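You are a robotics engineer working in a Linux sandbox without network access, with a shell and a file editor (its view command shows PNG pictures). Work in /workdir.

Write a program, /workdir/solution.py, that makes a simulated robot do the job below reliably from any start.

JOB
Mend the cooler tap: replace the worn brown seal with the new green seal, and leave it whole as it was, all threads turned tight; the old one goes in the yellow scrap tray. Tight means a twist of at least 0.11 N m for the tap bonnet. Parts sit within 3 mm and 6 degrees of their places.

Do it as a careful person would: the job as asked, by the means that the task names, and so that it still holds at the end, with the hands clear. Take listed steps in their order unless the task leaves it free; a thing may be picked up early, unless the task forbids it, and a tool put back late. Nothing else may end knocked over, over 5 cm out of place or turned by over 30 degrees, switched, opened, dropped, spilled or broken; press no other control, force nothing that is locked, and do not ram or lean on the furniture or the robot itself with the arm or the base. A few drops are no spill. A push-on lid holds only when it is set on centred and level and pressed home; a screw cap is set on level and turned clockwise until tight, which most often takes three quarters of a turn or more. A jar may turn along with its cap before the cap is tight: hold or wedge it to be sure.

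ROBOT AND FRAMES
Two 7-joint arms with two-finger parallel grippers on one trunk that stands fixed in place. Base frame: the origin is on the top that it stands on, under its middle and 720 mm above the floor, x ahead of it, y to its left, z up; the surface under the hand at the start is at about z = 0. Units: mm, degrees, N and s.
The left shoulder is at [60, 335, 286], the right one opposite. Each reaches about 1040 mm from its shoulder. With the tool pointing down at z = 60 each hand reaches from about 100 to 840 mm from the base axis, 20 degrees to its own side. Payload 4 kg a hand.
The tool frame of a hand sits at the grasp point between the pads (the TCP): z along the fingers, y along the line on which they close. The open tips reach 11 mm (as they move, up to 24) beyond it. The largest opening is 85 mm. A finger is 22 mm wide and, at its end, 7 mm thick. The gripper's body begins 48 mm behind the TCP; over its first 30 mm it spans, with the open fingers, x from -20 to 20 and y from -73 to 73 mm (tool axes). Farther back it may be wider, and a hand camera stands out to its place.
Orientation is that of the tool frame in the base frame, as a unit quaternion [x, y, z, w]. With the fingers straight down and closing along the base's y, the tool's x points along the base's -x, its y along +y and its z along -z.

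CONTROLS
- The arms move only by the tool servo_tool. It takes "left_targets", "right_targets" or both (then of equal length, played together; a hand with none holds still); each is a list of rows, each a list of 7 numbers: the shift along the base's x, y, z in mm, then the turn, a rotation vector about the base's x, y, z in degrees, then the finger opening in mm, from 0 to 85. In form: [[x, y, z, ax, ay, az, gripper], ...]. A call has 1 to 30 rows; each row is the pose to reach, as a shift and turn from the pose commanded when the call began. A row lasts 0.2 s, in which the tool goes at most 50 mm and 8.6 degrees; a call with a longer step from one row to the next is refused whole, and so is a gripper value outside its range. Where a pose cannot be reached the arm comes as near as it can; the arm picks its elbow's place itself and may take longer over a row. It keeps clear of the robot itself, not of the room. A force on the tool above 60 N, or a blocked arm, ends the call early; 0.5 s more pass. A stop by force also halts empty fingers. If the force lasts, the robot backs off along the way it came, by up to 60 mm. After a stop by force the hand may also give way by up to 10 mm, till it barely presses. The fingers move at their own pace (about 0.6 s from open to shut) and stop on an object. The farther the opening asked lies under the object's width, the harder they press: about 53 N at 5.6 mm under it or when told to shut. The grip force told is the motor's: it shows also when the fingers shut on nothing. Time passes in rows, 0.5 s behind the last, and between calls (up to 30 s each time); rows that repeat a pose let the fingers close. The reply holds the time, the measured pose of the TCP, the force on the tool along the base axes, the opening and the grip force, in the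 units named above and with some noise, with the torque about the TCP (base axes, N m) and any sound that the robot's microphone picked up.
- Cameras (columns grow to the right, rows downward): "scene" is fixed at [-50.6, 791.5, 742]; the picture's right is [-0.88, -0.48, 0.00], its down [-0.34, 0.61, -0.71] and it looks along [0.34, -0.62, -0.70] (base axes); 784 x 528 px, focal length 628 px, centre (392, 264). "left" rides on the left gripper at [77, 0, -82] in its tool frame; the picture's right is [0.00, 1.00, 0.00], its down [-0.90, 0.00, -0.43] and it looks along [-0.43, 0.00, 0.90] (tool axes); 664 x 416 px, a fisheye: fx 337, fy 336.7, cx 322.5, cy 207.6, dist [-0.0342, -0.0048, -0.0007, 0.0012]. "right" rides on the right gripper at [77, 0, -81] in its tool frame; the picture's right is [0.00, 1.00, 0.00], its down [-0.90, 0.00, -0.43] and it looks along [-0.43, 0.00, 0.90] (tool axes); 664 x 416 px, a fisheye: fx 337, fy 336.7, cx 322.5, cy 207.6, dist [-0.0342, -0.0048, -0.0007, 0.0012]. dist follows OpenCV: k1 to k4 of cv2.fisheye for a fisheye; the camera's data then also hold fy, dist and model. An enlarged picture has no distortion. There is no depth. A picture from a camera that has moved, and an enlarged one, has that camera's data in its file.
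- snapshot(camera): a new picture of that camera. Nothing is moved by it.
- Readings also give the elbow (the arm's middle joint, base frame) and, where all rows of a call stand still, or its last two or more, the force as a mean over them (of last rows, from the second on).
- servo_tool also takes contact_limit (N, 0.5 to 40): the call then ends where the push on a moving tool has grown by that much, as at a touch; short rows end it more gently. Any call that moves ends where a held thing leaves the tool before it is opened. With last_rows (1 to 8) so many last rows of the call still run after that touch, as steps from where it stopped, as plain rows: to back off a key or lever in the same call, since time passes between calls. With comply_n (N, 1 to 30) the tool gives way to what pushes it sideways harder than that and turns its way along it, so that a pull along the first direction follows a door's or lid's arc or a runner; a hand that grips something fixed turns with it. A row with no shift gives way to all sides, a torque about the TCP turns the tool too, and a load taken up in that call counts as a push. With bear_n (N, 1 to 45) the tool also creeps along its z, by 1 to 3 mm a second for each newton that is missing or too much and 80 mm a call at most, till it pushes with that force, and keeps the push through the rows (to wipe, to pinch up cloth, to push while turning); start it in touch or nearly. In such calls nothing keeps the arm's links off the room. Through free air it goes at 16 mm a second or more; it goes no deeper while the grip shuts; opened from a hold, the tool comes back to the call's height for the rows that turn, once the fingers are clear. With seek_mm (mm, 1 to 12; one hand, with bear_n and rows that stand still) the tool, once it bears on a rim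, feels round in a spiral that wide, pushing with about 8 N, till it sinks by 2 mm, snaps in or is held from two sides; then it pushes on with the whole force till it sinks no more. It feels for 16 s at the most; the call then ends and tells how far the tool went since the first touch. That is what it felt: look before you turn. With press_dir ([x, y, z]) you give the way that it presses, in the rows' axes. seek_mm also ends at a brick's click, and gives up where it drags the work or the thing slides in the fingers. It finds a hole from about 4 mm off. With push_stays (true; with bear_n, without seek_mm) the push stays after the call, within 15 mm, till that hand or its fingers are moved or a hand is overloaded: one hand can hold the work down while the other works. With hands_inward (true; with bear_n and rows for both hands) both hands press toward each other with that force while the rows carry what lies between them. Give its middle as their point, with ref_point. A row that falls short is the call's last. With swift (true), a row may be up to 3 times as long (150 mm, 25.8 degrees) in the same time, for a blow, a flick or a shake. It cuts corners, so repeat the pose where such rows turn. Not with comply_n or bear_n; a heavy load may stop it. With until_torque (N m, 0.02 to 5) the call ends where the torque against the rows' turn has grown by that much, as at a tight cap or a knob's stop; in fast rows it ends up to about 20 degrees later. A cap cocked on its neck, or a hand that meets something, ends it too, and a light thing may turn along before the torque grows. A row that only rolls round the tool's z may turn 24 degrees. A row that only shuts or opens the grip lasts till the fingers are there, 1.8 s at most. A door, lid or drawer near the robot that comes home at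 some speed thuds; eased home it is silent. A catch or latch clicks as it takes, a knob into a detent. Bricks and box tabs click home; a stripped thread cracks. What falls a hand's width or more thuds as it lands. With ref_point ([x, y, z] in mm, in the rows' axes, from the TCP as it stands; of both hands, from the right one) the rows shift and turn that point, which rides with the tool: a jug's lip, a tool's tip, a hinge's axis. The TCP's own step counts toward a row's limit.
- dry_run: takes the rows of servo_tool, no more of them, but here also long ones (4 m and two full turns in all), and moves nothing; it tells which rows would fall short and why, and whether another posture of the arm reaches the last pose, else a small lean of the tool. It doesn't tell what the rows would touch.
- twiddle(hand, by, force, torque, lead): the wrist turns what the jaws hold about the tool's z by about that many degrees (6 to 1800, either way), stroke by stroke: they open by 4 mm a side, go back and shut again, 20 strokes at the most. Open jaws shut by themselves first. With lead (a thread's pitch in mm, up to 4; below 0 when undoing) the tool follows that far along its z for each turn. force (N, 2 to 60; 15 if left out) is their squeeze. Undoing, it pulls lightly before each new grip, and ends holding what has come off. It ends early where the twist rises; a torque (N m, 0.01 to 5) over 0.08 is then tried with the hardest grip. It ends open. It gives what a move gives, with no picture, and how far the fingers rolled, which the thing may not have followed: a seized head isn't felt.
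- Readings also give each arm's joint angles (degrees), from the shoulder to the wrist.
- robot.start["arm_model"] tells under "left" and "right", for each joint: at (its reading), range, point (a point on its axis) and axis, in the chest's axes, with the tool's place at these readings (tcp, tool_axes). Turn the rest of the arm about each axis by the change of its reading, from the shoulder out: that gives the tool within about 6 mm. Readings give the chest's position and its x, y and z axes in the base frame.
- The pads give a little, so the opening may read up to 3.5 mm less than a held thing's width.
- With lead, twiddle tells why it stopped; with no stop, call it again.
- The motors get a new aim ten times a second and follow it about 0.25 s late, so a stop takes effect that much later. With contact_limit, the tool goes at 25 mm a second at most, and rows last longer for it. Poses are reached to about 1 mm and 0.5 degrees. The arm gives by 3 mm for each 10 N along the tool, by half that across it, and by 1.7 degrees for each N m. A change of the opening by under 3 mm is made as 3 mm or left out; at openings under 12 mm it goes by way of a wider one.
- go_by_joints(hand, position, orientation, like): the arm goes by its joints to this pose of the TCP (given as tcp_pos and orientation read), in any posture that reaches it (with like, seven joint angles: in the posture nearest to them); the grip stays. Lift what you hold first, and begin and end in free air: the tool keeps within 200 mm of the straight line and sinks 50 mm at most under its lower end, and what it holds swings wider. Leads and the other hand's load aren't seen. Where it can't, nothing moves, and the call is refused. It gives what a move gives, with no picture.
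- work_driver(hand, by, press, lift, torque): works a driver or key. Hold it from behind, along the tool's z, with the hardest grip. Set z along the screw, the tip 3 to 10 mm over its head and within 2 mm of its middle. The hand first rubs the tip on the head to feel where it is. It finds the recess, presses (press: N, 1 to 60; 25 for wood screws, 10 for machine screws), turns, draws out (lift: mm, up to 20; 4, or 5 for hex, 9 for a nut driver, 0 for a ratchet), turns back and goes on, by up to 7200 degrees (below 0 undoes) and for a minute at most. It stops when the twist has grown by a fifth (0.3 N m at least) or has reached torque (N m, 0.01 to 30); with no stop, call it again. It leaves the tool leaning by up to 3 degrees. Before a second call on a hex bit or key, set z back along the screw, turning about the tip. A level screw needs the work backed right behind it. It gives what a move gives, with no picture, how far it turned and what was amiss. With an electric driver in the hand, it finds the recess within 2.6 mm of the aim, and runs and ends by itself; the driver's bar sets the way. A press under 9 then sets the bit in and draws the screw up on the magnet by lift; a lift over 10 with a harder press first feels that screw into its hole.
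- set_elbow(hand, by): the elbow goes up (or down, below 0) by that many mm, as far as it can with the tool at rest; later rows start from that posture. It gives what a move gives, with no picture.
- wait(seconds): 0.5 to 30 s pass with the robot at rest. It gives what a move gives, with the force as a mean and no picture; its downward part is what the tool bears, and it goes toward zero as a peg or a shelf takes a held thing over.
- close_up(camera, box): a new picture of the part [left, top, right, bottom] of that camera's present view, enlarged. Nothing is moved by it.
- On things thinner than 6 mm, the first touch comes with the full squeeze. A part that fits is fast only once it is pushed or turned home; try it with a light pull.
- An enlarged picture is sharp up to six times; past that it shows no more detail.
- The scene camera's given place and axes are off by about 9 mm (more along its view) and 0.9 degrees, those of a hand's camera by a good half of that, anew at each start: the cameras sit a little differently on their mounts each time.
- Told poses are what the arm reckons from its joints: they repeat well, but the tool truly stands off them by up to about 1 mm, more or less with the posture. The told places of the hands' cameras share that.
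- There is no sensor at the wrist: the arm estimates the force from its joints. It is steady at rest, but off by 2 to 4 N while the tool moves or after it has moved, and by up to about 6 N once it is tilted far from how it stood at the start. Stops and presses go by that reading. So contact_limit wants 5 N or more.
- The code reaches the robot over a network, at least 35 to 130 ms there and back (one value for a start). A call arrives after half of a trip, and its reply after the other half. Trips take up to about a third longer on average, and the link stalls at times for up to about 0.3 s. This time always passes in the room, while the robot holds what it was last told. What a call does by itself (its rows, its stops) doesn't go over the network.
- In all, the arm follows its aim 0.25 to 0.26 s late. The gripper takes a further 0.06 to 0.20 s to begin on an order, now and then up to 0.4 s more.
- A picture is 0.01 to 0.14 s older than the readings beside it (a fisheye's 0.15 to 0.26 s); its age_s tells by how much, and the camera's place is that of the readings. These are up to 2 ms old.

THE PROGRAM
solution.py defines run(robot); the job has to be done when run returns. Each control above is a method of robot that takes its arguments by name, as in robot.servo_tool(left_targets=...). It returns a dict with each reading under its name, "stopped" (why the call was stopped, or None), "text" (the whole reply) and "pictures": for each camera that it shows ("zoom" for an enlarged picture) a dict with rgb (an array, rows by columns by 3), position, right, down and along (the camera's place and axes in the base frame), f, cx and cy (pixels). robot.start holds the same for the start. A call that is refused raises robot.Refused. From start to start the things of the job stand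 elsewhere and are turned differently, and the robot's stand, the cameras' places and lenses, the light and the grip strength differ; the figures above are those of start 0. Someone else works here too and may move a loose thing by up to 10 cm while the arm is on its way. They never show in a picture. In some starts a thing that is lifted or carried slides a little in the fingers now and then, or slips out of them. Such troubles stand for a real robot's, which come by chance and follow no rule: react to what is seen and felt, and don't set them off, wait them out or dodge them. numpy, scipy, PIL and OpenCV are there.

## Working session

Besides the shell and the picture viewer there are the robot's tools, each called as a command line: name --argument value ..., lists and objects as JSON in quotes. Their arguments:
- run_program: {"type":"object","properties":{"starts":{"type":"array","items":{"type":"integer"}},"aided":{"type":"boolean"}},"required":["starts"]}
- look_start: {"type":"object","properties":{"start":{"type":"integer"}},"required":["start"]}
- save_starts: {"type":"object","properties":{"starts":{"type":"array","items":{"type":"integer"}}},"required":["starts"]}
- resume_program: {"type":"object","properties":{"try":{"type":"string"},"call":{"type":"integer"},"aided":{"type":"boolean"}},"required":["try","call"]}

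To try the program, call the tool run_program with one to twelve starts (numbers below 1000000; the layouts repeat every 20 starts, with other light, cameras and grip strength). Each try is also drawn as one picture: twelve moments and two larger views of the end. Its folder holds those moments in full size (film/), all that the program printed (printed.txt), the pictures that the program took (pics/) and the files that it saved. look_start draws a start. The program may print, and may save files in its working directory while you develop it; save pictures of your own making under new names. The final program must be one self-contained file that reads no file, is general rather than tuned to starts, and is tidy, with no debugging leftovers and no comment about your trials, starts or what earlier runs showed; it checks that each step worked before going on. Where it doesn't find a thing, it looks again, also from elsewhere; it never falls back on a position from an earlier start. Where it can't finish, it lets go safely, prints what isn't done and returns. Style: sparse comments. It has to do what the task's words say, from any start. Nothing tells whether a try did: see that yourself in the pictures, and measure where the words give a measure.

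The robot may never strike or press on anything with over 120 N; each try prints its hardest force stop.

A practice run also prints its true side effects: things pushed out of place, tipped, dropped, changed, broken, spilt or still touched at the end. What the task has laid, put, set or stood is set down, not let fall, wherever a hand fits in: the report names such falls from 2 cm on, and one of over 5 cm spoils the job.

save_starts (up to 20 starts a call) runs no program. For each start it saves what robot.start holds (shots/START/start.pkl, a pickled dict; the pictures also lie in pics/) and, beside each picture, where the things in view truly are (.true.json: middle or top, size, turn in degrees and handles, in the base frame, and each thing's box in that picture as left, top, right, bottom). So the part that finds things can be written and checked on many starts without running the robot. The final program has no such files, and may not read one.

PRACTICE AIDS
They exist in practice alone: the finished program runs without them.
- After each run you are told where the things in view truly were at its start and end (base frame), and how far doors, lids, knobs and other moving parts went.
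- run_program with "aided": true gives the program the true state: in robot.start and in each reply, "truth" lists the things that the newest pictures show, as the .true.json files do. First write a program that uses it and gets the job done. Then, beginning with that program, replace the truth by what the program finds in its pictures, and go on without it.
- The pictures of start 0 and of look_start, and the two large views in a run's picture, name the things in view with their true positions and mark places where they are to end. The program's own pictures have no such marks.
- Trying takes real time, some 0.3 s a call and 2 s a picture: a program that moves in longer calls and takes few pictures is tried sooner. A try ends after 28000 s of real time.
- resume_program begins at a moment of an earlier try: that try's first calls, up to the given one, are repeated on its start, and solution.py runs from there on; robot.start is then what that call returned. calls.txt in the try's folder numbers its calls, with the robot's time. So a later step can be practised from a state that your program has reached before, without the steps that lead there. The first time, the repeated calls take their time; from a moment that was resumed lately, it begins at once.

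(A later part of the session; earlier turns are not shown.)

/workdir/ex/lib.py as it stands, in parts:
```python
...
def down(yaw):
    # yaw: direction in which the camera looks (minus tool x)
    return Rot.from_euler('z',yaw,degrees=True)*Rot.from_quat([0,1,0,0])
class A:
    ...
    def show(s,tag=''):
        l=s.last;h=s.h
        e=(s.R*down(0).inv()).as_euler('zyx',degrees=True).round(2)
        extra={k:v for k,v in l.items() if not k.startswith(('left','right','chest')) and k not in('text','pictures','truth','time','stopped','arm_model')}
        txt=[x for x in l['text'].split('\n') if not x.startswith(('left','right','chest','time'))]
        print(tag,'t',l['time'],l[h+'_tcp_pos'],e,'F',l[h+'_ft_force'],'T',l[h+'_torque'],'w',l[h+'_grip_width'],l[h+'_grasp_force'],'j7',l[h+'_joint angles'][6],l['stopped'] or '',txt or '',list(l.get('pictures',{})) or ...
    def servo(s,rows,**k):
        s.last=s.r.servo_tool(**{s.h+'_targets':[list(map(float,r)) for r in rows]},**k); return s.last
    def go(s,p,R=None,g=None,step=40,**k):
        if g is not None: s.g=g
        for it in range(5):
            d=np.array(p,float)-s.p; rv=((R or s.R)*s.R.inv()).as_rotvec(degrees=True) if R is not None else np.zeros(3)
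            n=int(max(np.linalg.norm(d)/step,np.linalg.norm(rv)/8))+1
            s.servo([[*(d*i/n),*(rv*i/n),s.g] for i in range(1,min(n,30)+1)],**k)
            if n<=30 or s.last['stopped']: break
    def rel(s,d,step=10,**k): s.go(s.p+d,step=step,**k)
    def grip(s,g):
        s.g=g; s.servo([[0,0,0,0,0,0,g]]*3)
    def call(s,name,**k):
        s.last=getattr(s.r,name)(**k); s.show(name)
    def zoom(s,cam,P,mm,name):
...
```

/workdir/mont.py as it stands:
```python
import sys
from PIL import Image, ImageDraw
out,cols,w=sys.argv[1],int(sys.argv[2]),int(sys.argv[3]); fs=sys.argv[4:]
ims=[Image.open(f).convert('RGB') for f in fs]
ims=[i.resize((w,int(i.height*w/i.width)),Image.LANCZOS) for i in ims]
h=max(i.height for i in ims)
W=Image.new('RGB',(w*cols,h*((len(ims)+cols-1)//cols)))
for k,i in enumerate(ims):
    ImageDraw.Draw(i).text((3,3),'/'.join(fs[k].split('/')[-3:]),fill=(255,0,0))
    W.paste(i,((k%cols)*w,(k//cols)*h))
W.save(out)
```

```bash
cd /workdir; grep -v "^     " runs/004_start11/printed.txt | cut -c1-300 | head -9; tail -3 runs/004_start11/calls.txt; python3 mont.py m0.png 3 520 runs/004_start11/{a,b,e,c,d,f}.png
```

```text
above t 24.9 [349.7, -62.3, 160.8] [90.16  0.16 -0.  ] F [-0.8, 0.8, -0.5] T [0.04, -0.01, 0.0] w 20.0 37.0 j7 169.9   
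above t 26.7 [450.5, -200.0, 160.0] [ 4.467e+01 -2.600e-01 -2.000e-02] F [0.7, 1.0, 1.1] T [-0.14, 0.22, -0.07] w 20.0 37.3 j7 152.5   
above t 28.8 [449.6, -199.6, 32.6] [45.28 -0.09 -0.21] F [-0.6, 0.5, -0.1] T [-0.01, -0.03, 0.02] w 20.0 37.2 j7 143.7   
touch t 31.7 [450.0, -199.8, 26.2] [45.28 -0.09 -0.21] F [-0.5, 0.9, 0.2] T [-0.09, 0.04, 0.07] w 20.0 36.9 j7 143.4 stopped in row 11 (right hand): the force on the tool changed by as much as was asked; the commanded pose now lies on the row's line, as far along as the tool got ["stopped in row 11 
open t 33.5 [450.1, -199.8, 26.1] [45.28 -0.09 -0.21] F [-0.3, 0.9, -0.1] T [-0.09, 0.05, 0.07] w 34.7 0.0 j7 143.4   
up t 35.7 [449.8, -199.3, 65.2] [45.28 -0.09 -0.21] F [-1.5, -0.4, 1.0] T [0.05, 0.04, 0.03] w 34.7 0.0 j7 146.4   
above t 37.4 [450.0, -199.8, 160.4] [ 4.477e+01 -4.000e-02 -1.100e-01] F [1.1, -0.5, -0.3] T [0.18, 0.08, 0.23] w 60.0 0.0 j7 152.7   
above t 39.2 [349.5, -62.2, 159.5] [ 0.    0.   -0.11] F [-1.0, -0.8, 0.6] T [0.23, -0.08, 0.13] w 60.0 0.1 j7 92.2   
at t 40.9 [350.6, -62.6, 82.1] [0.23 0.11 0.11] F [-0.6, -0.2, 0.1] T [-0.02, 0.08, 0.12] w 60.0 0.0 j7 85.9   
53 52.1 s servo_tool
54 122.0 s twiddle
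55 122.1 s close_up
```

View /workdir/m0.png

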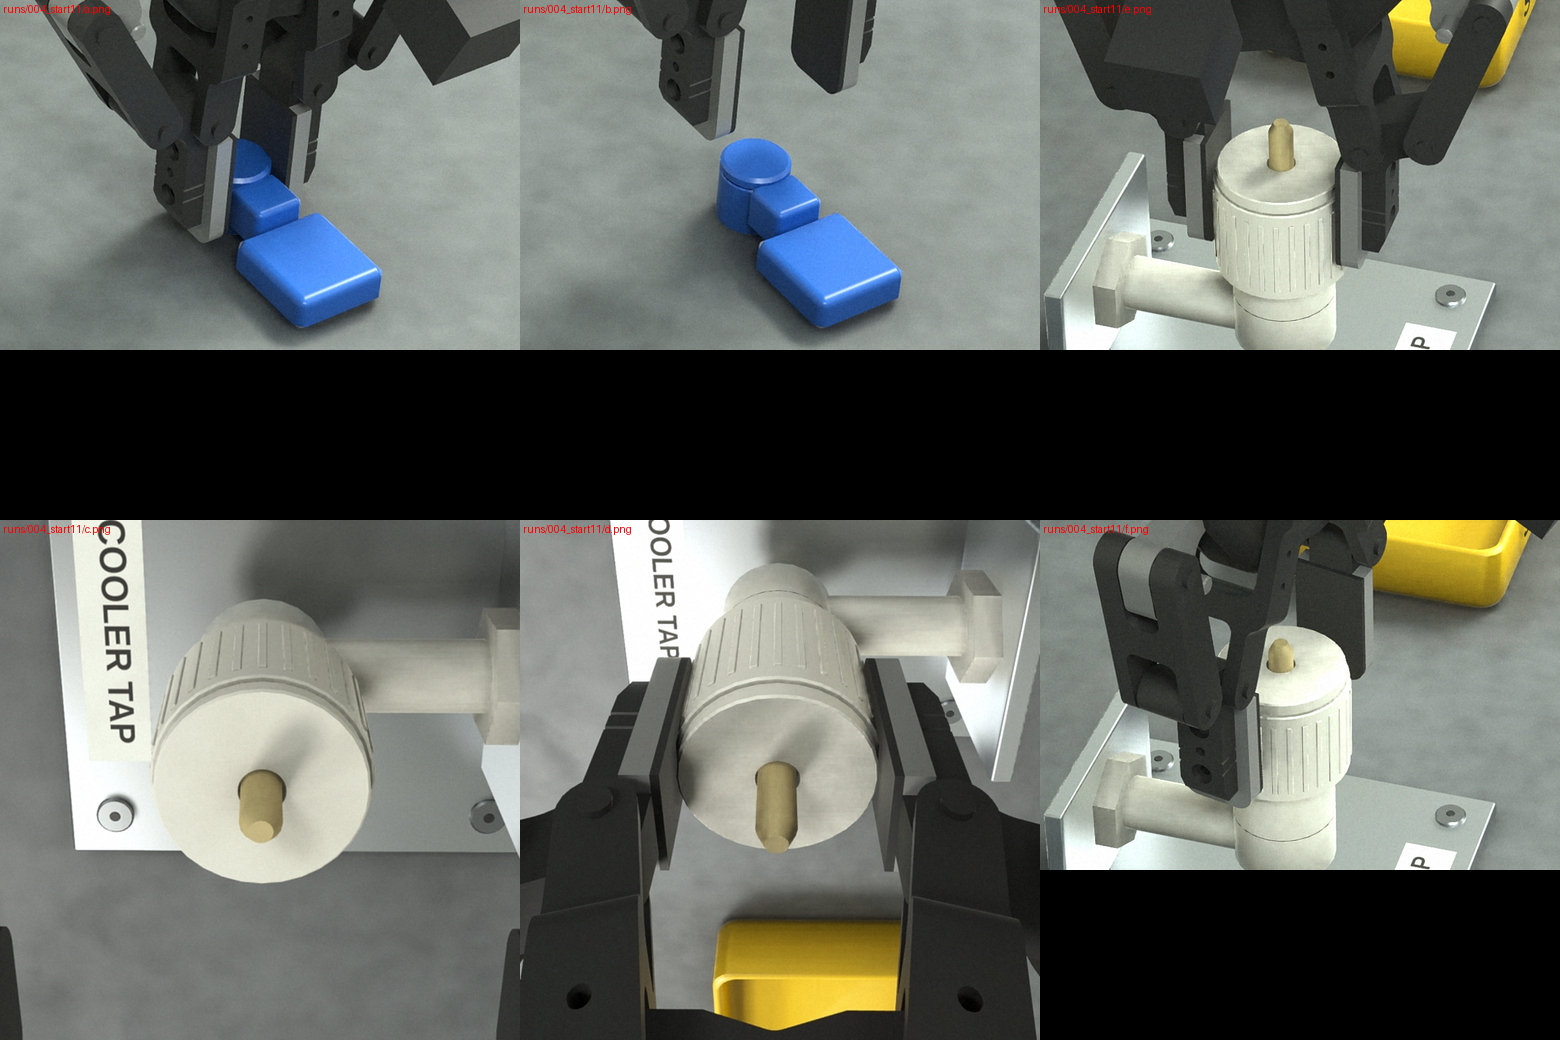

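```bash
cd /workdir; cat > ex/e3.py <<'E'
def run(robot):
    a=A(robot,'right'); T=np.array([350,-62,0.]); a.g=0
    a.grip(0); a.show('grip')
    a.servo([[0,0,1,0,0,0,0],[0,0,2,0,0,0,0]]); a.show('pull')
    a.servo([[0,0,-1,0,0,0,0],[0,0,-2,0,0,0,0]]); a.show('back')
    a.call('twiddle',hand='right',by=-720,lead=-3,force=30)
    a.zoom('scene',T+[0,0,80],50,'a')
    a.grip(0); a.show('grip')
    for i in range(4):
        a.servo([[0,0,1,0,0,0,0],[0,0,2,0,0,0,0]]); a.show('pull')
        if a.last['right_ft_force'][2]<-9: return
    a.rel([0,0,60]); a.show('up')
    a.zoom('scene',T+[0,0,100],60,'b')
    P=np.array([330,-200,0.])
    a.go(P+[0,0,150],down(30)); a.show('above')
    a.go(P+[0,0,36],down(30)); a.show('above')
    a.rel([0,0,-10],step=1,contact_limit=5); a.show('touch')
    a.grip(60); a.rel([0,0,120],step=30)
    a.zoom('scene',P+[0,0,20],40,'c')
    a.go(T+[0,0,140],down(30)); a.show('above')
    a.zoom('right',T+[0,0,80],40,'d')
    a.zoom('scene',T+[0,0,80],35,'e')
E
cat ex/lib.py ex/e3.py > solution.py
```

```text
(no output)
```

resume_program --try "004_start11" --call 55 --aided true

```text
start 11: the program ran to its end; ended at 181 s after 23 calls; force stops 0; side effects: none; picture: runs/005_start11/film.png
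truly, at the start (base frame, mm): new green seal middle [165.0, -83.0, 31.0], turned 141.0 degrees; tap bonnet middle [350.0, -62.0, 69.0], turned 0.0 degrees; blue tap paddle middle [350.0, -83.0, 97.0], turned 0.0 degrees; yellow scrap tray inside top [570.0, -42.0, 4.0], turned 0.0 degrees; cooler tap leaflet middle [337.0, 202.0, 133.0], turned 2.0 degrees; yellow scrap tray middle [570.0, -42.0, 13.0], turned 0.0 degrees
truly, at the end (base frame, mm): new green seal middle [165.0, -83.0, 31.0], turned 141.0 degrees; tap spring middle [350.0, -62.0, 70.0], turned 0.0 degrees; tap bonnet middle [331.0, -201.0, 17.0], turned 28.0 degrees; blue tap paddle middle [435.0, -215.0, 10.0], turned -45.0 degrees; worn brown seal middle [350.0, -62.0, 71.0], turned 0.0 degrees; yellow scrap tray inside top [570.0, -42.0, 4.0], turned 0.0 degrees; cooler tap leaflet middle [337.0, 202.0, 133.0], turned 2.0 degrees; yellow scrap tray middle [570.0, -42.0, 13.0], turned 0.0 degrees
 0.06] w 38.7 36.0 j7 162.5   
up t 168.8 [350.0, -61.8, 166.3] [77.82 -0.14 -0.18] F [-0.4, -0.1, -1.5] T [0.04, -0.01, -0.07] w 38.7 36.3 j7 167.8   
     b new green seal [165.0, -83.0, 31.0] [21.0, 21.0, 61.0] 141.0 0 [0.0, 61.0]
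     b tap spring [350.0, -62.0, 70.0] [15.0, 15.0, 24.0] 0.0 0 [58.0, 82.0]
     b tap bonnet [350.0, -62.0, 152.0] [39.0, 39.0, 34.0] 75.0 1 [135.0, 170.0]
     b blue tap paddle [435.0, -215.0, 10.0] [30.0, 62.0, 20.0] -45.0 0 [0.0, 20.0]
     b worn brown seal [350.0, -62.0, 71.0] [21.0, 21.0, 61.0] 0.0 0 [40.0, 101.0]
above t 171.0 [329.7, -199.4, 149.5] [30.13  0.3  -0.2 ] F [-0.5, 0.5, 0.4] T [-0.03, 0.1, 0.12] w 38.7 36.1 j7 140.0   
above t 172.2 [330.0, -200.3, 36.3] [30.16 -0.14 -0.08] F [0.0, 0.1, 0.0] T [0.04, 0.04, 0.13] w 38.7 36.6 j7 119.0   
touch t 174.5 [330.6, -200.5, 31.3] [30.13 -0.14 -0.08] F [0.5, -0.5, 0.2] T [0.0, -0.05, 0.02] w 38.7 36.5 j7 117.9 stopped in row 9 (right hand): the force on the tool changed by as much as was asked; the commanded pose now lies on the row's line, as far along as the tool got ["stopped in row 9 (right hand): the force on the tool changed by as much as was asked; the commanded pose now lies on the row's line, as far along as the tool got"] 
     c new green seal [165.0, -83.0, 31.0] [21.0, 21.0, 61.0] 141.0 0 [0.0, 61.0]
     c tap bonnet [331.0, -201.0, 17.0] [39.0, 39.0, 34.0] 28.0 0 [0.0, 35.0]
     c blue tap paddle [435.0, -215.0, 10.0] [30.0, 62.0, 20.0] -45.0 0 [0.0, 20.0]
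     c worn brown seal [350.0, -62.0, 71.0] [21.0, 21.0, 61.0] 0.0 0 [40.0, 101.0]
above t 180.1 [350.8, -63.0, 140.3] [29.66  0.17  0.19] F [-1.0, 0.8, 0.6] T [-0.2, -0.13, 0.04] w 59.5 0.0 j7 126.7   
     d new green seal [165.0, -83.0, 31.0] [21.0, 21.0, 61.0] 141.0 0 [0.0, 61.0]
     d tap spring [350.0, -62.0, 70.0] [15.0, 15.0, 24.0] 0.0 0 [58.0, 82.0]
     d tap bonnet [331.0, -201.0, 17.0] [39.0, 39.0, 34.0] 28.0 0 [0.0, 35.0]
     d blue tap paddle [435.0, -215.0, 10.0] [30.0, 62.0, 20.0] -45.0 0 [0.0, 20.0]
     d worn brown seal [350.0, -62.0, 71.0] [21.0, 21.0, 61.0] 0.0 0 [40.0, 101.0]
     e new green seal [165.0, -83.0, 31.0] [21.0, 21.0, 61.0] 141.0 0 [0.0, 61.0]
     e tap spring [350.0, -62.0, 70.0] [15.0, 15.0, 24.0] 0.0 0 [58.0, 82.0]
     e tap bonnet [331.0, -201.0, 17.0] [39.0, 39.0, 34.0] 28.0 0 [0.0, 35.0]
     e blue tap paddle [435.0, -215.0, 10.0] [30.0, 62.0, 20.0] -45.0 0 [0.0, 20.0]
     e worn brown seal [350.0, -62.0, 71.0] [21.0, 21.0, 61.0] 0.0 0 [40.0, 101.0]
```

```bash
cd /workdir; grep -v "^     " runs/005_start11/printed.txt | cut -c1-400; tail -3 runs/005_start11/calls.txt; python3 mont.py m0.png 2 760 runs/005_start11/{b,e,d,c}.png
```

```text
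grip t 123.5 [349.9, -61.5, 89.8] [77.82 -0.43 -0.54] F [0.5, -0.1, -0.6] T [0.07, 0.18, -0.13] w 38.7 36.9 j7 159.6   
pull t 124.5 [349.9, -61.5, 89.8] [77.82 -0.43 -0.54] F [1.0, 0.7, -6.6] T [0.1, 0.17, -0.14] w 38.7 36.6 j7 159.6   
back t 125.5 [349.9, -61.5, 89.8] [77.82 -0.43 -0.54] F [0.1, -0.4, -1.0] T [0.05, 0.18, -0.14] w 38.7 36.8 j7 159.6   
twiddle t 161.1 [349.9, -61.8, 97.8] [77.82 -0.14 -0.18] F [-0.6, 1.0, -0.7] T [-0.17, 0.13, -0.06] w 38.7 36.9 j7 161.7 it has come off its thread and is still held ['fingers rolled: -360.0', 'strokes: 3', 'stopped: it has come off its thread and is still held'] 
grip t 162.8 [349.9, -61.8, 97.7] [77.82 -0.14 -0.18] F [-0.6, 0.9, -0.6] T [-0.16, 0.16, -0.07] w 38.7 36.2 j7 161.7   
pull t 163.8 [349.7, -61.9, 99.8] [77.82 -0.14 -0.18] F [-0.7, 1.2, -0.7] T [-0.09, 0.07, -0.16] w 38.7 36.1 j7 161.9   
pull t 164.8 [350.4, -61.7, 102.2] [77.82 -0.14 -0.18] F [-1.1, 0.5, 0.1] T [-0.1, -0.06, 0.05] w 38.7 36.6 j7 162.2   
pull t 165.8 [350.3, -61.7, 104.3] [77.82 -0.14 -0.18] F [0.1, 0.6, 0.2] T [-0.11, 0.19, 0.09] w 38.7 35.9 j7 162.4   
pull t 166.8 [349.9, -61.8, 105.9] [77.82 -0.14 -0.18] F [0.1, 0.7, -0.3] T [-0.12, 0.18, 0.06] w 38.7 36.0 j7 162.5   
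up t 168.8 [350.0, -61.8, 166.3] [77.82 -0.14 -0.18] F [-0.4, -0.1, -1.5] T [0.04, -0.01, -0.07] w 38.7 36.3 j7 167.8   
above t 171.0 [329.7, -199.4, 149.5] [30.13  0.3  -0.2 ] F [-0.5, 0.5, 0.4] T [-0.03, 0.1, 0.12] w 38.7 36.1 j7 140.0   
above t 172.2 [330.0, -200.3, 36.3] [30.16 -0.14 -0.08] F [0.0, 0.1, 0.0] T [0.04, 0.04, 0.13] w 38.7 36.6 j7 119.0   
touch t 174.5 [330.6, -200.5, 31.3] [30.13 -0.14 -0.08] F [0.5, -0.5, 0.2] T [0.0, -0.05, 0.02] w 38.7 36.5 j7 117.9 stopped in row 9 (right hand): the force on the tool changed by as much as was asked; the commanded pose now lies on the row's line, as far along as the tool got ["stopped in row 9 (right hand): the force on the tool changed by as much as was asked; the commanded pose now lies on th
above t 180.1 [350.8, -63.0, 140.3] [29.66  0.17  0.19] F [-1.0, 0.8, 0.6] T [-0.2, -0.13, 0.04] w 59.5 0.0 j7 126.7   
76 180.2 s snapshot
77 180.3 s close_up
78 180.7 s close_up
```

View /workdir/m0.png

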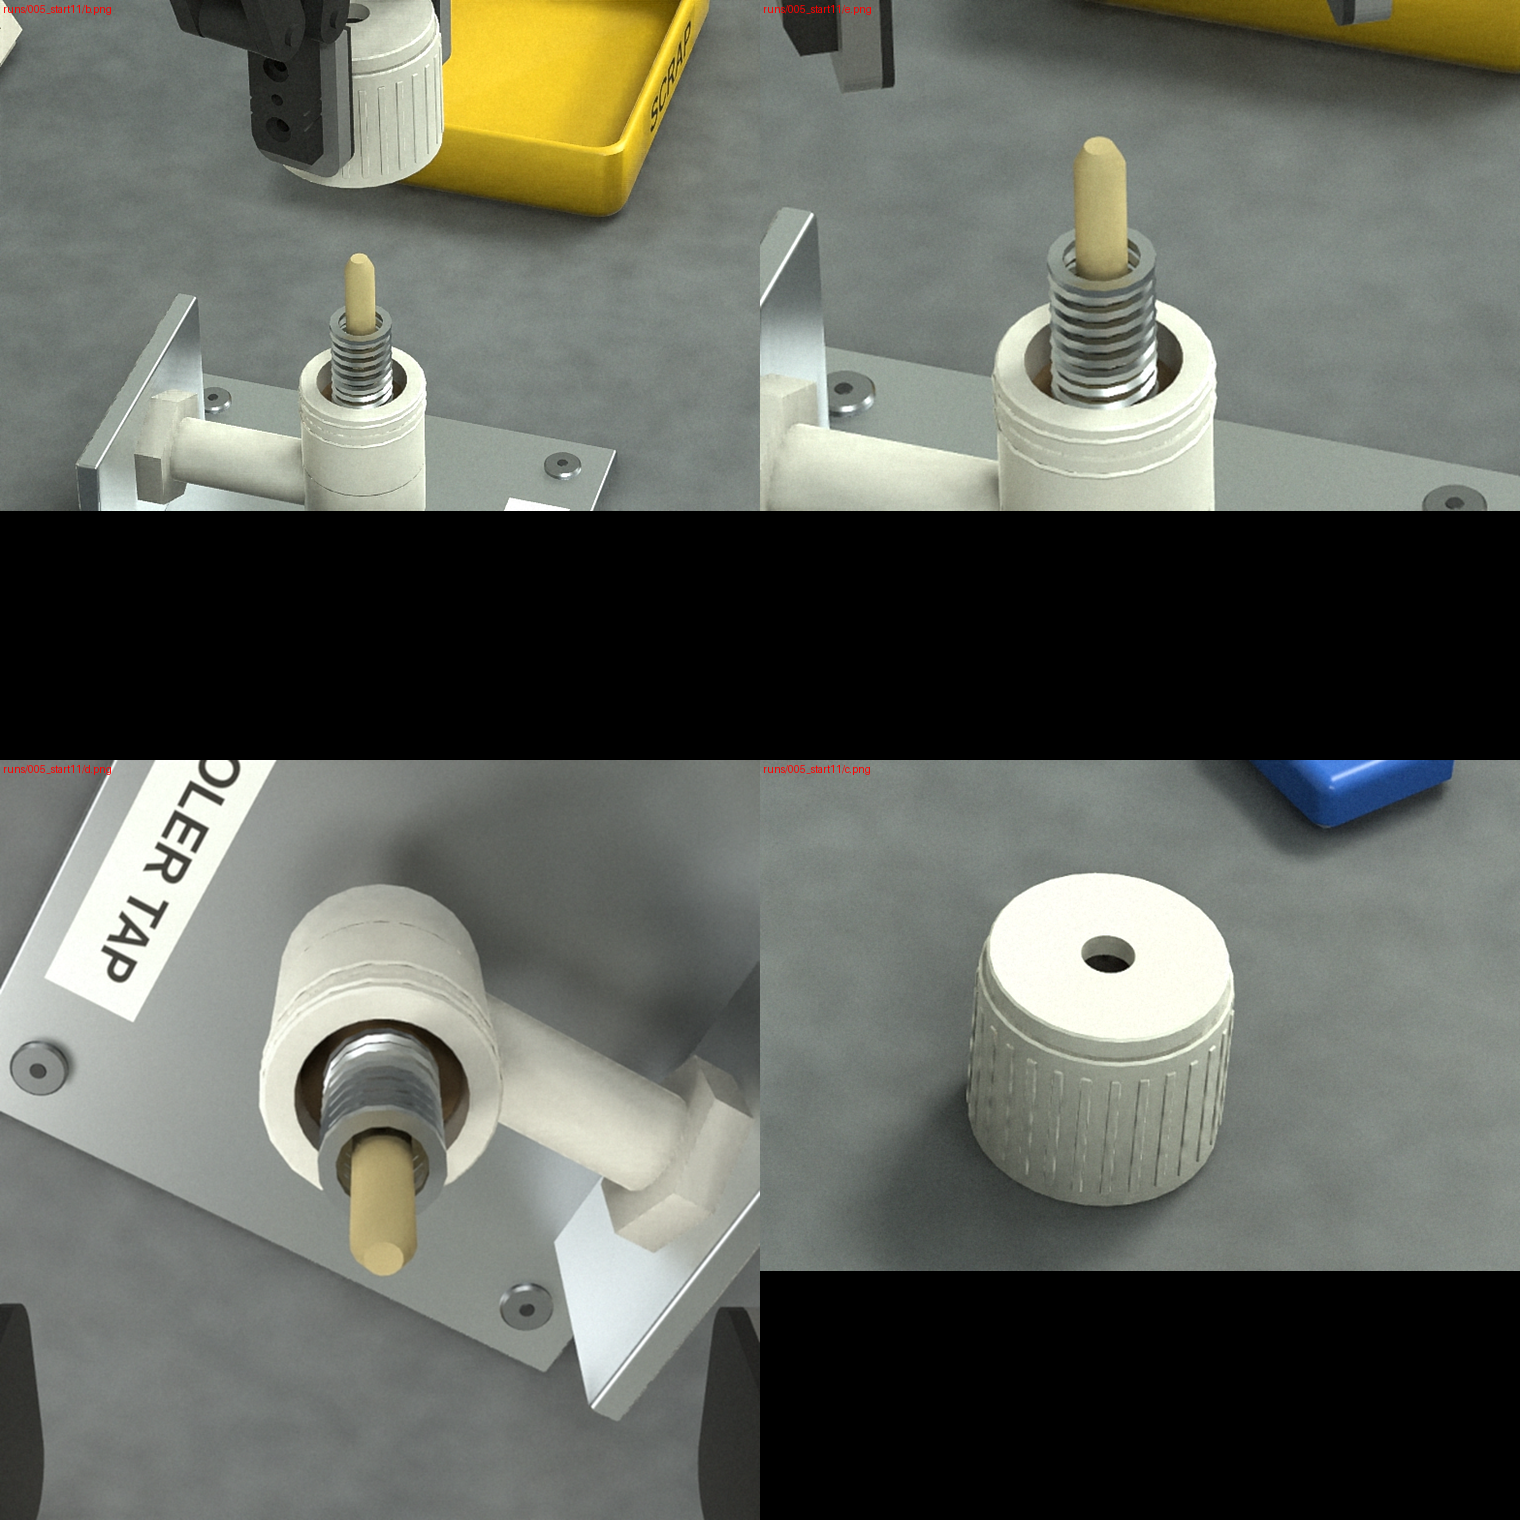

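```bash
cd /workdir; python3 - <<'E'
s=open('ex/lib.py').read()
s=s.replace("l['stopped'] or '',txt or ''","[x[:150] for x in txt] or ''")
open('ex/lib.py','w').write(s)
E
cat > ex/e4.py <<'E'
def run(robot):
    a=A(robot,'right'); T=np.array([350,-62,0.]); a.g=35; R=down(30)
    def at(P,z,R=R):
        a.go(P+[0,0,z],R); a.show('at')
    def touch(d,f=6):
        a.rel([0,0,-d],step=1.5,contact_limit=f); a.show('touch')
    at(T,92); a.grip(0); a.show('grip spring')
    a.zoom('right',T+[0,0,80],30,'a')
    at(T,150); P=np.array([400,-260,0.]); at(P,150); at(P,40); touch(12); a.grip(35); at(P,150)
    at(T,150); at(T,94); a.grip(0); a.show('grip stem')
    a.zoom('right',T+[0,0,80],30,'b')
    for i in range(4):
        a.servo([[0,0,1,0,0,0,0],[0,0,2,0,0,0,0]]); a.show('pull')
    at(T,150); Y=np.array([570,-42,0.]); at(Y,150); at(Y,65); touch(12); a.grip(35); at(Y,170)
    S=np.array([165,-83,0.]); at(S,170,down(60)); at(S,54,down(60)); a.grip(0); a.show('grip new')
    at(S,150,down(60)); at(T,150); at(T,124)
    a.zoom('right',T+[0,0,90],35,'c')
    touch(35)
    a.zoom('scene',T+[0,0,80],40,'d')
    a.grip(35); at(T,150)
    a.zoom('scene',T+[0,0,80],40,'e')
    at(P,150); at(P,34); a.grip(0); at(P,150); at(T,150); at(T,138); touch(25); touch(25)
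    a.grip(35); at(T,150)
    a.zoom('scene',T+[0,0,80],40,'f')
    B=np.array([331,-201,0.]); a.g=60; at(B,150); at(B,30); a.grip(0); at(B,150); at(T,150); at(T,120); touch(40)
    a.zoom('scene',T+[0,0,80],40,'g')
E
cat ex/lib.py ex/e4.py > solution.py
```

```text
(no output)
```

resume_program --try "005_start11" --call 78 --aided true

```text
start 11: the program ran to its end; ended at 272 s after 58 calls; force stops 0; side effects: ct bonnet is still touched; picture: runs/006_start11/film.png
truly, at the start (base frame, mm): new green seal middle [165.0, -83.0, 31.0], turned 141.0 degrees; tap bonnet middle [350.0, -62.0, 69.0], turned 0.0 degrees; blue tap paddle middle [350.0, -83.0, 97.0], turned 0.0 degrees; yellow scrap tray inside top [570.0, -42.0, 4.0], turned 0.0 degrees; cooler tap leaflet middle [337.0, 202.0, 133.0], turned 2.0 degrees; yellow scrap tray middle [570.0, -42.0, 13.0], turned 0.0 degrees
truly, at the end (base frame, mm): new green seal middle [349.0, -62.0, 71.0], turned 111.0 degrees; tap bonnet middle [350.0, -62.0, 78.0], turned 28.0 degrees; blue tap paddle middle [435.0, -215.0, 10.0], turned -45.0 degrees; worn brown seal middle [570.0, -43.0, 35.0], turned 1.0 degrees; yellow scrap tray inside top [570.0, -42.0, 4.0], turned 0.0 degrees; yellow scrap tray middle [570.0, -42.0, 13.0], turned 0.0 degrees; cooler tap leaflet middle [337.0, 202.0, 133.0], turned 2.0 degrees
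.9] [29.8  -0.19  0.17] F [0.2, -0.5, 0.0] T [0.13, 0.21, -0.03] w 14.1 36.6 j7 156.7  
at t 244.0 [349.8, -62.3, 149.0] [29.8  0.3 -0.2] F [-0.4, -0.5, 0.4] T [0.09, -0.05, -0.03] w 14.1 36.5 j7 129.5  
at t 244.8 [349.8, -61.5, 138.0] [30.27 -0.22  0.06] F [-0.2, -0.3, 0.6] T [-0.06, 0.01, 0.23] w 14.1 36.8 j7 128.6  
touch t 248.8 [350.1, -61.8, 113.5] [30.27 -0.19  0.17] F [-1.4, -0.3, 0.8] T [0.03, 0.09, 0.12] w 14.1 36.8 j7 126.2  
touch t 253.3 [350.1, -62.0, 91.0] [30.27 -0.22  0.06] F [-2.3, -0.6, 3.4] T [0.08, -0.22, 0.06] w 14.1 36.9 j7 123.9 ["stopped in row 17 (right hand): the force on the tool changed by as much as was asked; the commanded pose now lies on the row's line, as far along as "] 
at t 255.9 [350.4, -61.6, 150.1] [29.8   0.14  0.08] F [-0.1, -0.3, -0.1] T [0.22, 0.0, -0.04] w 35.2 0.0 j7 129.6  
     f new green seal [349.0, -62.0, 71.0] [21.0, 21.0, 61.0] 111.0 0 [40.0, 101.0]
     f tap spring [350.0, -62.0, 70.0] [15.0, 15.0, 24.0] 8.0 0 [58.0, 82.0]
     f tap bonnet [331.0, -201.0, 17.0] [39.0, 39.0, 34.0] 28.0 0 [0.0, 35.0]
     f blue tap paddle [435.0, -215.0, 10.0] [30.0, 62.0, 20.0] -45.0 0 [0.0, 20.0]
     f worn brown seal [570.0, -43.0, 35.0] [21.0, 21.0, 61.0] 1.0 0 [4.0, 65.0]
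at t 258.4 [330.5, -200.7, 149.2] [29.8   0.22 -0.06] F [-0.5, 0.5, -0.1] T [-0.04, 0.05, 0.16] w 60.0 0.1 j7 143.7  
at t 259.6 [330.7, -201.0, 29.7] [30.27 -0.19  0.17] F [-1.0, -0.1, -0.2] T [0.01, -0.17, 0.21] w 60.0 0.0 j7 120.7  
at t 262.5 [330.9, -200.8, 150.5] [29.8  -0.11  0.03] F [-0.4, -0.6, 0.9] T [0.07, 0.03, 0.2] w 38.7 36.9 j7 144.2  
at t 264.7 [350.0, -63.0, 149.5] [29.91 -0.11  0.03] F [-0.2, 0.1, -0.4] T [0.02, 0.08, 0.2] w 38.7 36.7 j7 129.7  
at t 266.2 [350.6, -61.2, 121.3] [30.27 -0.14 -0.08] F [-1.0, -2.0, -0.5] T [0.28, 0.03, 0.14] w 38.7 37.0 j7 127.2  
touch t 271.4 [350.3, -61.7, 91.3] [30.27  0.   -0.  ] F [0.6, 0.3, 0.7] T [-0.21, 0.29, 0.22] w 38.7 36.8 j7 124.3 ["stopped in row 23 (right hand): the force on the tool changed by as much as was asked; the commanded pose now lies on the row's line, as far along as "] 
     g new green seal [349.0, -62.0, 71.0] [21.0, 21.0, 61.0] 111.0 0 [40.0, 101.0]
     g tap spring [350.0, -62.0, 70.0] [15.0, 15.0, 24.0] 8.0 0 [58.0, 82.0]
     g tap bonnet [350.0, -62.0, 78.0] [39.0, 39.0, 34.0] 28.0 0 [61.0, 96.0]
     g blue tap paddle [435.0, -215.0, 10.0] [30.0, 62.0, 20.0] -45.0 0 [0.0, 20.0]
     g worn brown seal [570.0, -43.0, 35.0] [21.0, 21.0, 61.0] 1.0 0 [4.0, 65.0]
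```

```bash
cd /workdir; grep -v "^at" runs/006_start11/printed.txt | grep -v "^     [abc]" | cut -c1-200 | head -30; tail -3 runs/006_start11/calls.txt; python3 mont.py m0.png 3 500 runs/006_start11/{a,b,c,e,f,g}.png
```

```text
grip spring t 184.1 [349.3, -61.6, 91.9] [30.02 -0.05  0.25] F [-0.3, -0.7, -0.1] T [0.03, 0.03, 0.17] w 14.4 36.5 j7 121.7  
touch t 192.6 [401.3, -260.4, 33.5] [29.66  0.14  0.08] F [-0.3, -0.3, 1.0] T [-0.02, -0.03, 0.23] w 14.4 37.5 j7 138.7 ["stopped in row 8 (right hand): the force on the tool changed by as much as was
grip stem t 200.6 [350.2, -62.3, 94.2] [29.55 -0.14 -0.08] F [0.3, 0.1, 0.8] T [-0.06, 0.18, 0.26] w 5.6 35.1 j7 122.3  
pull t 202.1 [350.2, -62.6, 96.5] [29.55 -0.14 -0.08] F [0.5, 0.0, 0.0] T [-0.16, 0.09, 0.01] w 5.6 34.8 j7 122.5  
pull t 203.1 [350.2, -62.4, 98.6] [29.55 -0.14 -0.08] F [0.3, 0.2, -0.2] T [-0.12, 0.16, -0.08] w 5.6 34.9 j7 122.7  
pull t 204.1 [350.2, -62.5, 100.5] [29.55 -0.14 -0.08] F [0.2, -0.2, 0.1] T [0.08, 0.2, -0.04] w 5.6 34.5 j7 122.9  
pull t 205.1 [350.2, -62.4, 102.4] [29.55 -0.14 -0.08] F [-0.3, -0.1, 0.8] T [0.07, -0.02, -0.03] w 5.6 34.8 j7 123.1  
touch t 211.9 [569.8, -42.4, 58.0] [29.55 -0.3   0.2 ] F [-1.0, 0.8, 2.1] T [0.01, -0.09, 0.02] w 5.6 34.5 j7 148.6 ["stopped in row 9 (right hand): the force on the tool changed by as much as was ask
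grip new t 221.7 [165.3, -82.9, 53.7] [60.   -0.14  0.21] F [-1.0, -0.3, 1.4] T [0.05, -0.08, 0.06] w 5.6 34.4 j7 109.1  
touch t 232.0 [349.4, -61.7, 93.3] [29.91  0.25  0.05] F [-0.4, -0.8, 1.4] T [0.09, 0.05, 0.24] w 5.6 35.2 j7 124.2 ["stopped in row 24 (right hand): the force on the tool changed by as much as was as
     d new green seal [349.0, -62.0, 71.0] [21.0, 21.0, 61.0] 111.0 0 [40.0, 101.0]
     d tap spring [400.0, -261.0, 12.0] [15.0, 15.0, 24.0] 9.0 0 [0.0, 24.0]
     d tap bonnet [331.0, -201.0, 17.0] [39.0, 39.0, 34.0] 28.0 0 [0.0, 35.0]
     d blue tap paddle [435.0, -215.0, 10.0] [30.0, 62.0, 20.0] -45.0 0 [0.0, 20.0]
     d worn brown seal [570.0, -43.0, 35.0] [21.0, 21.0, 61.0] 1.0 0 [4.0, 65.0]
     e new green seal [349.0, -62.0, 71.0] [21.0, 21.0, 61.0] 111.0 0 [40.0, 101.0]
     e tap spring [400.0, -261.0, 12.0] [15.0, 15.0, 24.0] 9.0 0 [0.0, 24.0]
     e tap bonnet [331.0, -201.0, 17.0] [39.0, 39.0, 34.0] 28.0 0 [0.0, 35.0]
     e blue tap paddle [435.0, -215.0, 10.0] [30.0, 62.0, 20.0] -45.0 0 [0.0, 20.0]
     e worn brown seal [570.0, -43.0, 35.0] [21.0, 21.0, 61.0] 1.0 0 [4.0, 65.0]
touch t 248.8 [350.1, -61.8, 113.5] [30.27 -0.19  0.17] F [-1.4, -0.3, 0.8] T [0.03, 0.09, 0.12] w 14.1 36.8 j7 126.2  
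touch t 253.3 [350.1, -62.0, 91.0] [30.27 -0.22  0.06] F [-2.3, -0.6, 3.4] T [0.08, -0.22, 0.06] w 14.1 36.9 j7 123.9 ["stopped in row 17 (right hand): the force on the tool changed by as much as was 
     f new green seal [349.0, -62.0, 71.0] [21.0, 21.0, 61.0] 111.0 0 [40.0, 101.0]
     f tap spring [350.0, -62.0, 70.0] [15.0, 15.0, 24.0] 8.0 0 [58.0, 82.0]
     f tap bonnet [331.0, -201.0, 17.0] [39.0, 39.0, 34.0] 28.0 0 [0.0, 35.0]
     f blue tap paddle [435.0, -215.0, 10.0] [30.0, 62.0, 20.0] -45.0 0 [0.0, 20.0]
     f worn brown seal [570.0, -43.0, 35.0] [21.0, 21.0, 61.0] 1.0 0 [4.0, 65.0]
touch t 271.4 [350.3, -61.7, 91.3] [30.27  0.   -0.  ] F [0.6, 0.3, 0.7] T [-0.21, 0.29, 0.22] w 38.7 36.8 j7 124.3 ["stopped in row 23 (right hand): the force on the tool changed by as much as was as
     g new green seal [349.0, -62.0, 71.0] [21.0, 21.0, 61.0] 111.0 0 [40.0, 101.0]
     g tap spring [350.0, -62.0, 70.0] [15.0, 15.0, 24.0] 8.0 0 [58.0, 82.0]
134 266.2 s servo_tool
135 271.4 s servo_tool
136 271.5 s close_up
```

View /workdir/m0.png

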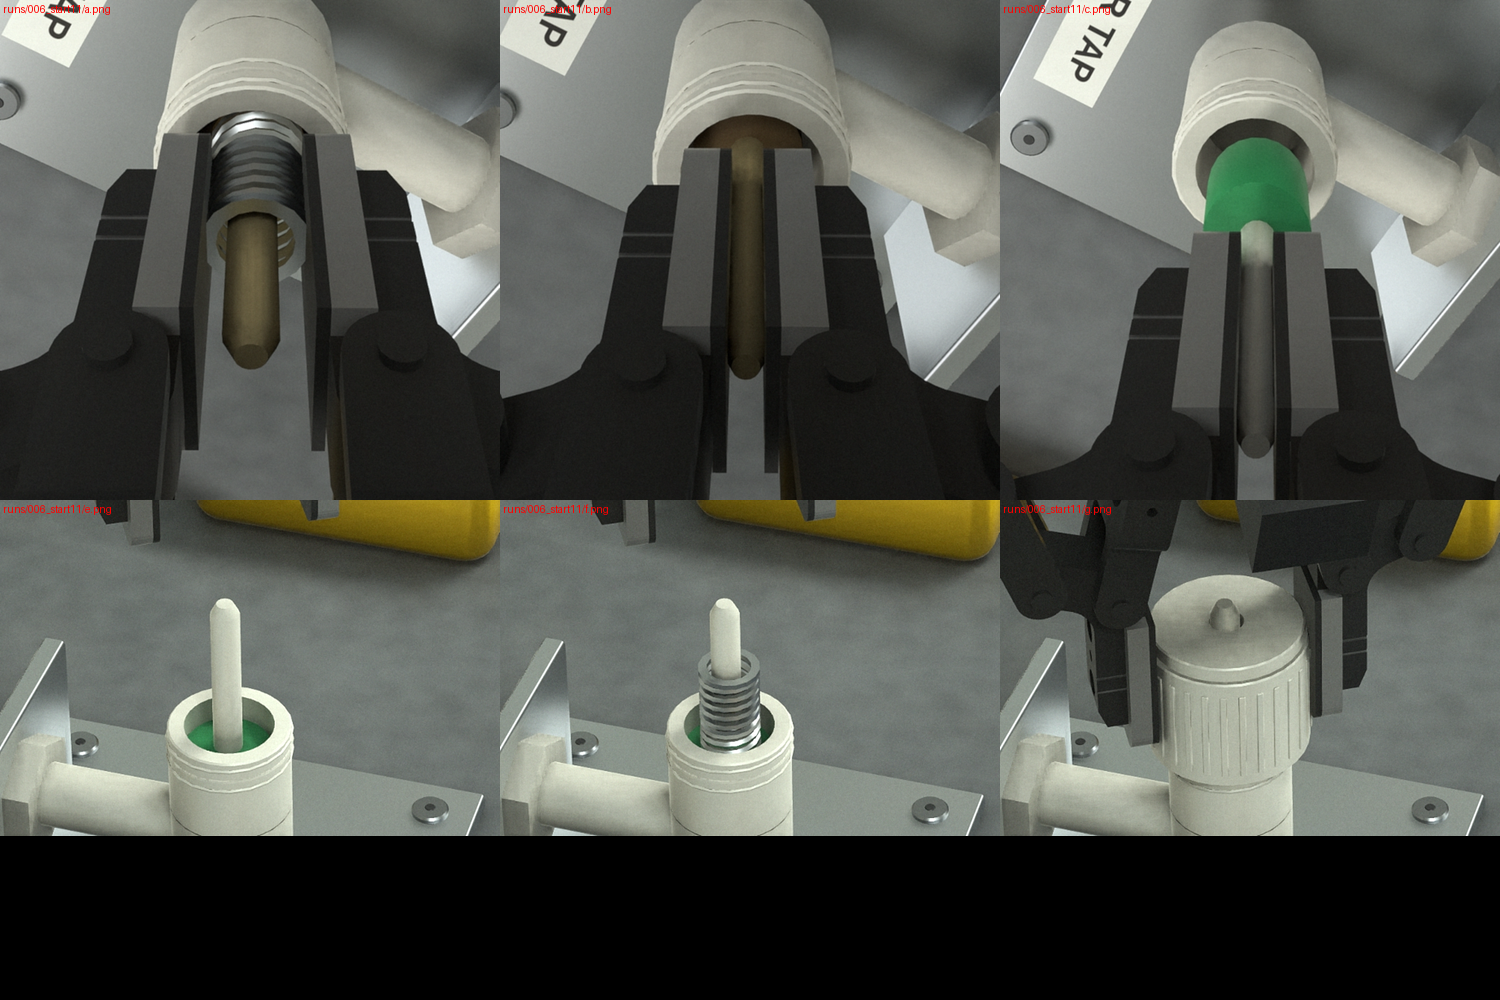

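```bash
cd /workdir; cat > ex/e5.py <<'E'
def run(robot):
    a=A(robot,'right'); T=np.array([350,-62,0.]); a.g=0; R=down(30)
    def at(P,z,R=R):
        a.go(P+[0,0,z],R); a.show('at')
    def touch(d,f=6):
        a.rel([0,0,-d],step=1.5,contact_limit=f); a.show('touch')
    for i in range(3):
        t=time.time()
        a.call('twiddle',hand='right',by=1400,lead=3,force=30,torque=0.18); print('real',time.time()-t)
        if a.last['stopped']: break
    a.zoom('scene',T+[0,0,80],40,'a')
    a.call('wait',seconds=1)
    a.grip(0); a.show('grip')
    for i in range(6):
        a.servo([[0,0,0,0,0,-0.25,0]]*5); a.show('twist')
    a.grip(60);a.show('open')
    at(T,150)
    P=np.array([450,-200,0.]); a.g=40
    at(P,150,down(45)); at(P,26,down(45)); a.grip(0); at(P,150,down(45)); at(T,150,down(90)); at(T,130,down(90)); touch(20)
    a.zoom('scene',T+[0,0,80],40,'b')
    for i in range(6):
        a.servo([[0,0,-1.5,0,0,0,0]]*3); a.show('push')
    a.zoom('scene',T+[0,0,80],40,'c')
E
cat ex/lib.py ex/e5.py > solution.py
```

```text
(no output)
```

resume_program --try "006_start11" --call 136 --aided true

```text
start 11: the program ran to its end; ended at 391 s after 29 calls; force stops 0; side effects: ct paddle is still touched; picture: runs/007_start11/film.png
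truly, at the start (base frame, mm): new green seal middle [165.0, -83.0, 31.0], turned 141.0 degrees; tap bonnet middle [350.0, -62.0, 69.0], turned 0.0 degrees; blue tap paddle middle [350.0, -83.0, 97.0], turned 0.0 degrees; yellow scrap tray inside top [570.0, -42.0, 4.0], turned 0.0 degrees; cooler tap leaflet middle [337.0, 202.0, 133.0], turned 2.0 degrees; yellow scrap tray middle [570.0, -42.0, 13.0], turned 0.0 degrees
truly, at the end (base frame, mm): new green seal middle [350.0, -62.0, 71.0], turned 111.0 degrees; tap spring middle [350.0, -62.0, 70.0], turned 8.0 degrees; tap bonnet middle [350.0, -62.0, 69.0], turned 30.0 degrees; blue tap paddle middle [350.0, -83.0, 97.0], turned 0.0 degrees; worn brown seal middle [570.0, -43.0, 35.0], turned 1.0 degrees; yellow scrap tray inside top [570.0, -42.0, 4.0], turned 0.0 degrees; yellow scrap tray middle [570.0, -42.0, 13.0], turned 0.0 degrees; cooler tap leaflet middle [337.0, 202.0, 133.0], turned 2.0 degrees
0.06] F [0.6, -0.3, -0.5] T [0.0, 0.35, 0.01] w 59.5 0.1 j7 -164.3  
at t 371.9 [450.2, -200.7, 149.5] [44.92 -0.41 -0.08] F [0.1, -0.3, 0.6] T [0.02, 0.21, 0.03] w 39.7 0.2 j7 -127.7  
at t 373.3 [450.2, -200.0, 26.0] [45.03  0.15  0.06] F [-0.7, -0.9, 1.0] T [0.12, 0.01, -0.07] w 39.7 0.0 j7 -116.3  
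at t 377.1 [449.5, -198.8, 149.2] [45.03  0.15  0.06] F [0.1, 0.0, -0.1] T [0.05, 0.07, 0.11] w 20.0 35.7 j7 -127.7  
at t 379.0 [349.8, -62.5, 150.4] [89.92 -0.    0.32] F [0.3, -1.4, 0.4] T [0.14, -0.04, -0.07] w 20.0 36.9 j7 -114.8  
at t 379.9 [350.9, -61.5, 129.3] [ 9.0e+01 -8.0e-02 -2.4e-01] F [-0.3, -0.1, 1.2] T [0.19, 0.0, 0.23] w 20.0 37.1 j7 -113.8  
touch t 383.4 [350.1, -61.6, 114.2] [90.    0.   -0.16] F [-1.3, -0.2, 1.4] T [-0.02, -0.17, 0.16] w 20.0 36.8 j7 -112.6 ["stopped in row 14 (right hand): the force on the tool changed by as much as was asked; the commanded pose now lies on the row's line, as far along as "] 
     b new green seal [350.0, -62.0, 71.0] [21.0, 21.0, 61.0] 111.0 1 [40.0, 101.0]
     b tap spring [350.0, -63.0, 70.0] [15.0, 15.0, 24.0] 8.0 1 [58.0, 82.0]
     b tap bonnet [350.0, -62.0, 69.0] [39.0, 39.0, 34.0] 30.0 0 [52.0, 87.0]
     b blue tap paddle [350.0, -83.0, 98.0] [30.0, 62.0, 20.0] 0.0 0 [88.0, 108.0]
     b worn brown seal [570.0, -43.0, 35.0] [21.0, 21.0, 61.0] 1.0 0 [4.0, 65.0]
push t 384.9 [350.1, -61.4, 114.2] [90.    0.   -0.16] F [-1.6, -0.3, 3.0] T [-0.02, -0.16, 0.15] w 20.0 36.9 j7 -112.6  
push t 386.1 [350.1, -61.4, 114.1] [90.    0.   -0.16] F [-2.5, -1.2, 7.8] T [-0.04, -0.15, 0.15] w 20.0 36.5 j7 -112.5  
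push t 387.4 [350.1, -61.3, 114.1] [90.    0.   -0.16] F [-3.1, -1.6, 10.1] T [-0.06, -0.12, 0.16] w 20.0 36.6 j7 -112.5  
push t 388.6 [350.2, -61.3, 114.0] [90.    0.   -0.16] F [-4.0, -2.4, 14.7] T [-0.09, -0.11, 0.15] w 20.0 36.5 j7 -112.5  
push t 389.8 [350.2, -61.2, 114.0] [89.84  0.   -0.16] F [-4.5, -2.9, 17.1] T [-0.11, -0.1, 0.15] w 20.0 37.0 j7 -112.5  
push t 391.0 [349.8, -61.7, 113.1] [89.84  0.   -0.16] F [-5.7, -4.6, 19.4] T [-0.07, -0.07, 0.13] w 20.0 36.5 j7 -112.4 ['heard: snap'] 
     c new green seal [350.0, -62.0, 71.0] [21.0, 21.0, 61.0] 111.0 0 [40.0, 101.0]
     c tap spring [350.0, -62.0, 70.0] [15.0, 15.0, 24.0] 8.0 0 [58.0, 82.0]
     c tap bonnet [350.0, -62.0, 69.0] [39.0, 39.0, 34.0] 30.0 0 [52.0, 87.0]
     c blue tap paddle [350.0, -83.0, 97.0] [30.0, 62.0, 20.0] 0.0 0 [87.0, 107.0]
     c worn brown seal [570.0, -43.0, 35.0] [21.0, 21.0, 61.0] 1.0 0 [4.0, 65.0]
```

```bash
cd /workdir; grep -v "^at" runs/007_start11/printed.txt | cut -c1-400 | head -22; tail -3 runs/007_start11/calls.txt
```

```text
twiddle t 338.5 [350.0, -61.9, 82.0] [ 7.97e+01 -3.00e-02  3.20e-01] F [-0.5, -0.3, -0.6] T [0.14, 0.15, -0.03] w 57.6 0.0 j7 -117.4 ['fingers rolled: 1030.0', 'strokes: 6'] 
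real 74.8785011768341
twiddle t 353.3 [350.0, -62.1, 82.0] [93.81 -0.23  0.41] F [0.1, 1.1, 0.8] T [-0.03, 0.13, 0.06] w 57.6 0.1 j7 -106.3 ['fingers rolled: 31.0', 'strokes: 2', 'stopped: the twist at the wrist rose to the torque asked for'] 
real 15.289186000823975
     a new green seal [349.0, -62.0, 71.0] [21.0, 21.0, 61.0] 111.0 0 [40.0, 101.0]
     a tap spring [350.0, -62.0, 70.0] [15.0, 15.0, 24.0] 8.0 0 [58.0, 82.0]
     a tap bonnet [350.0, -62.0, 69.0] [39.0, 39.0, 34.0] 31.0 0 [52.0, 87.0]
     a blue tap paddle [435.0, -215.0, 10.0] [30.0, 62.0, 20.0] -45.0 0 [0.0, 20.0]
     a worn brown seal [570.0, -43.0, 35.0] [21.0, 21.0, 61.0] 1.0 0 [4.0, 65.0]
wait t 355.4 [350.0, -62.1, 82.0] [93.81 -0.23  0.41] F [0.1, 1.1, 0.9] T [-0.02, 0.12, 0.06] w 57.6 0.0 j7 -106.3  
grip t 356.8 [350.0, -62.1, 82.1] [93.81 -0.23  0.41] F [0.1, 1.1, 1.0] T [-0.03, 0.13, 0.06] w 38.7 36.5 j7 -106.3  
twist t 358.4 [350.0, -62.1, 82.1] [93.57 -0.23  0.41] F [0.2, 1.0, 0.8] T [-0.02, 0.15, 0.19] w 38.7 36.7 j7 -106.5  
twist t 360.0 [350.0, -62.1, 82.1] [93.57 -0.23  0.41] F [0.1, 1.0, 0.8] T [-0.03, 0.14, 0.2] w 38.7 36.8 j7 -106.5  
twist t 361.6 [350.0, -62.1, 82.1] [93.4  -0.23  0.41] F [0.2, 0.9, 0.9] T [-0.03, 0.15, 0.23] w 38.7 36.4 j7 -106.6  
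twist t 363.2 [350.0, -62.1, 82.1] [93.08 -0.23  0.41] F [0.1, 0.9, 0.8] T [0.0, 0.15, 0.23] w 38.7 36.9 j7 -106.9  
twist t 364.8 [350.0, -62.1, 82.1] [92.92 -0.23  0.41] F [0.1, 0.9, 0.8] T [-0.02, 0.14, 0.23] w 38.7 36.9 j7 -107.0  
twist t 366.4 [350.0, -62.1, 82.1] [92.59 -0.23  0.41] F [0.1, 0.8, 0.8] T [-0.01, 0.14, 0.22] w 38.7 36.4 j7 -107.3  
open t 368.0 [350.0, -62.1, 82.0] [92.11 -0.24  0.41] F [0.1, 1.0, 0.8] T [0.02, 0.19, 0.01] w 59.5 0.0 j7 -107.7  
touch t 383.4 [350.1, -61.6, 114.2] [90.    0.   -0.16] F [-1.3, -0.2, 1.4] T [-0.02, -0.17, 0.16] w 20.0 36.8 j7 -112.6 ["stopped in row 14 (right hand): the force on the tool changed by as much as was asked; the commanded pose now lies on the row's line, as far along as "] 
     b new green seal [350.0, -62.0, 71.0] [21.0, 21.0, 61.0] 111.0 1 [40.0, 101.0]
     b tap spring [350.0, -63.0, 70.0] [15.0, 15.0, 24.0] 8.0 1 [58.0, 82.0]
     b tap bonnet [350.0, -62.0, 69.0] [39.0, 39.0, 34.0] 30.0 0 [52.0, 87.0]
163 389.8 s servo_tool
164 391.0 s servo_tool
165 391.1 s close_up
```

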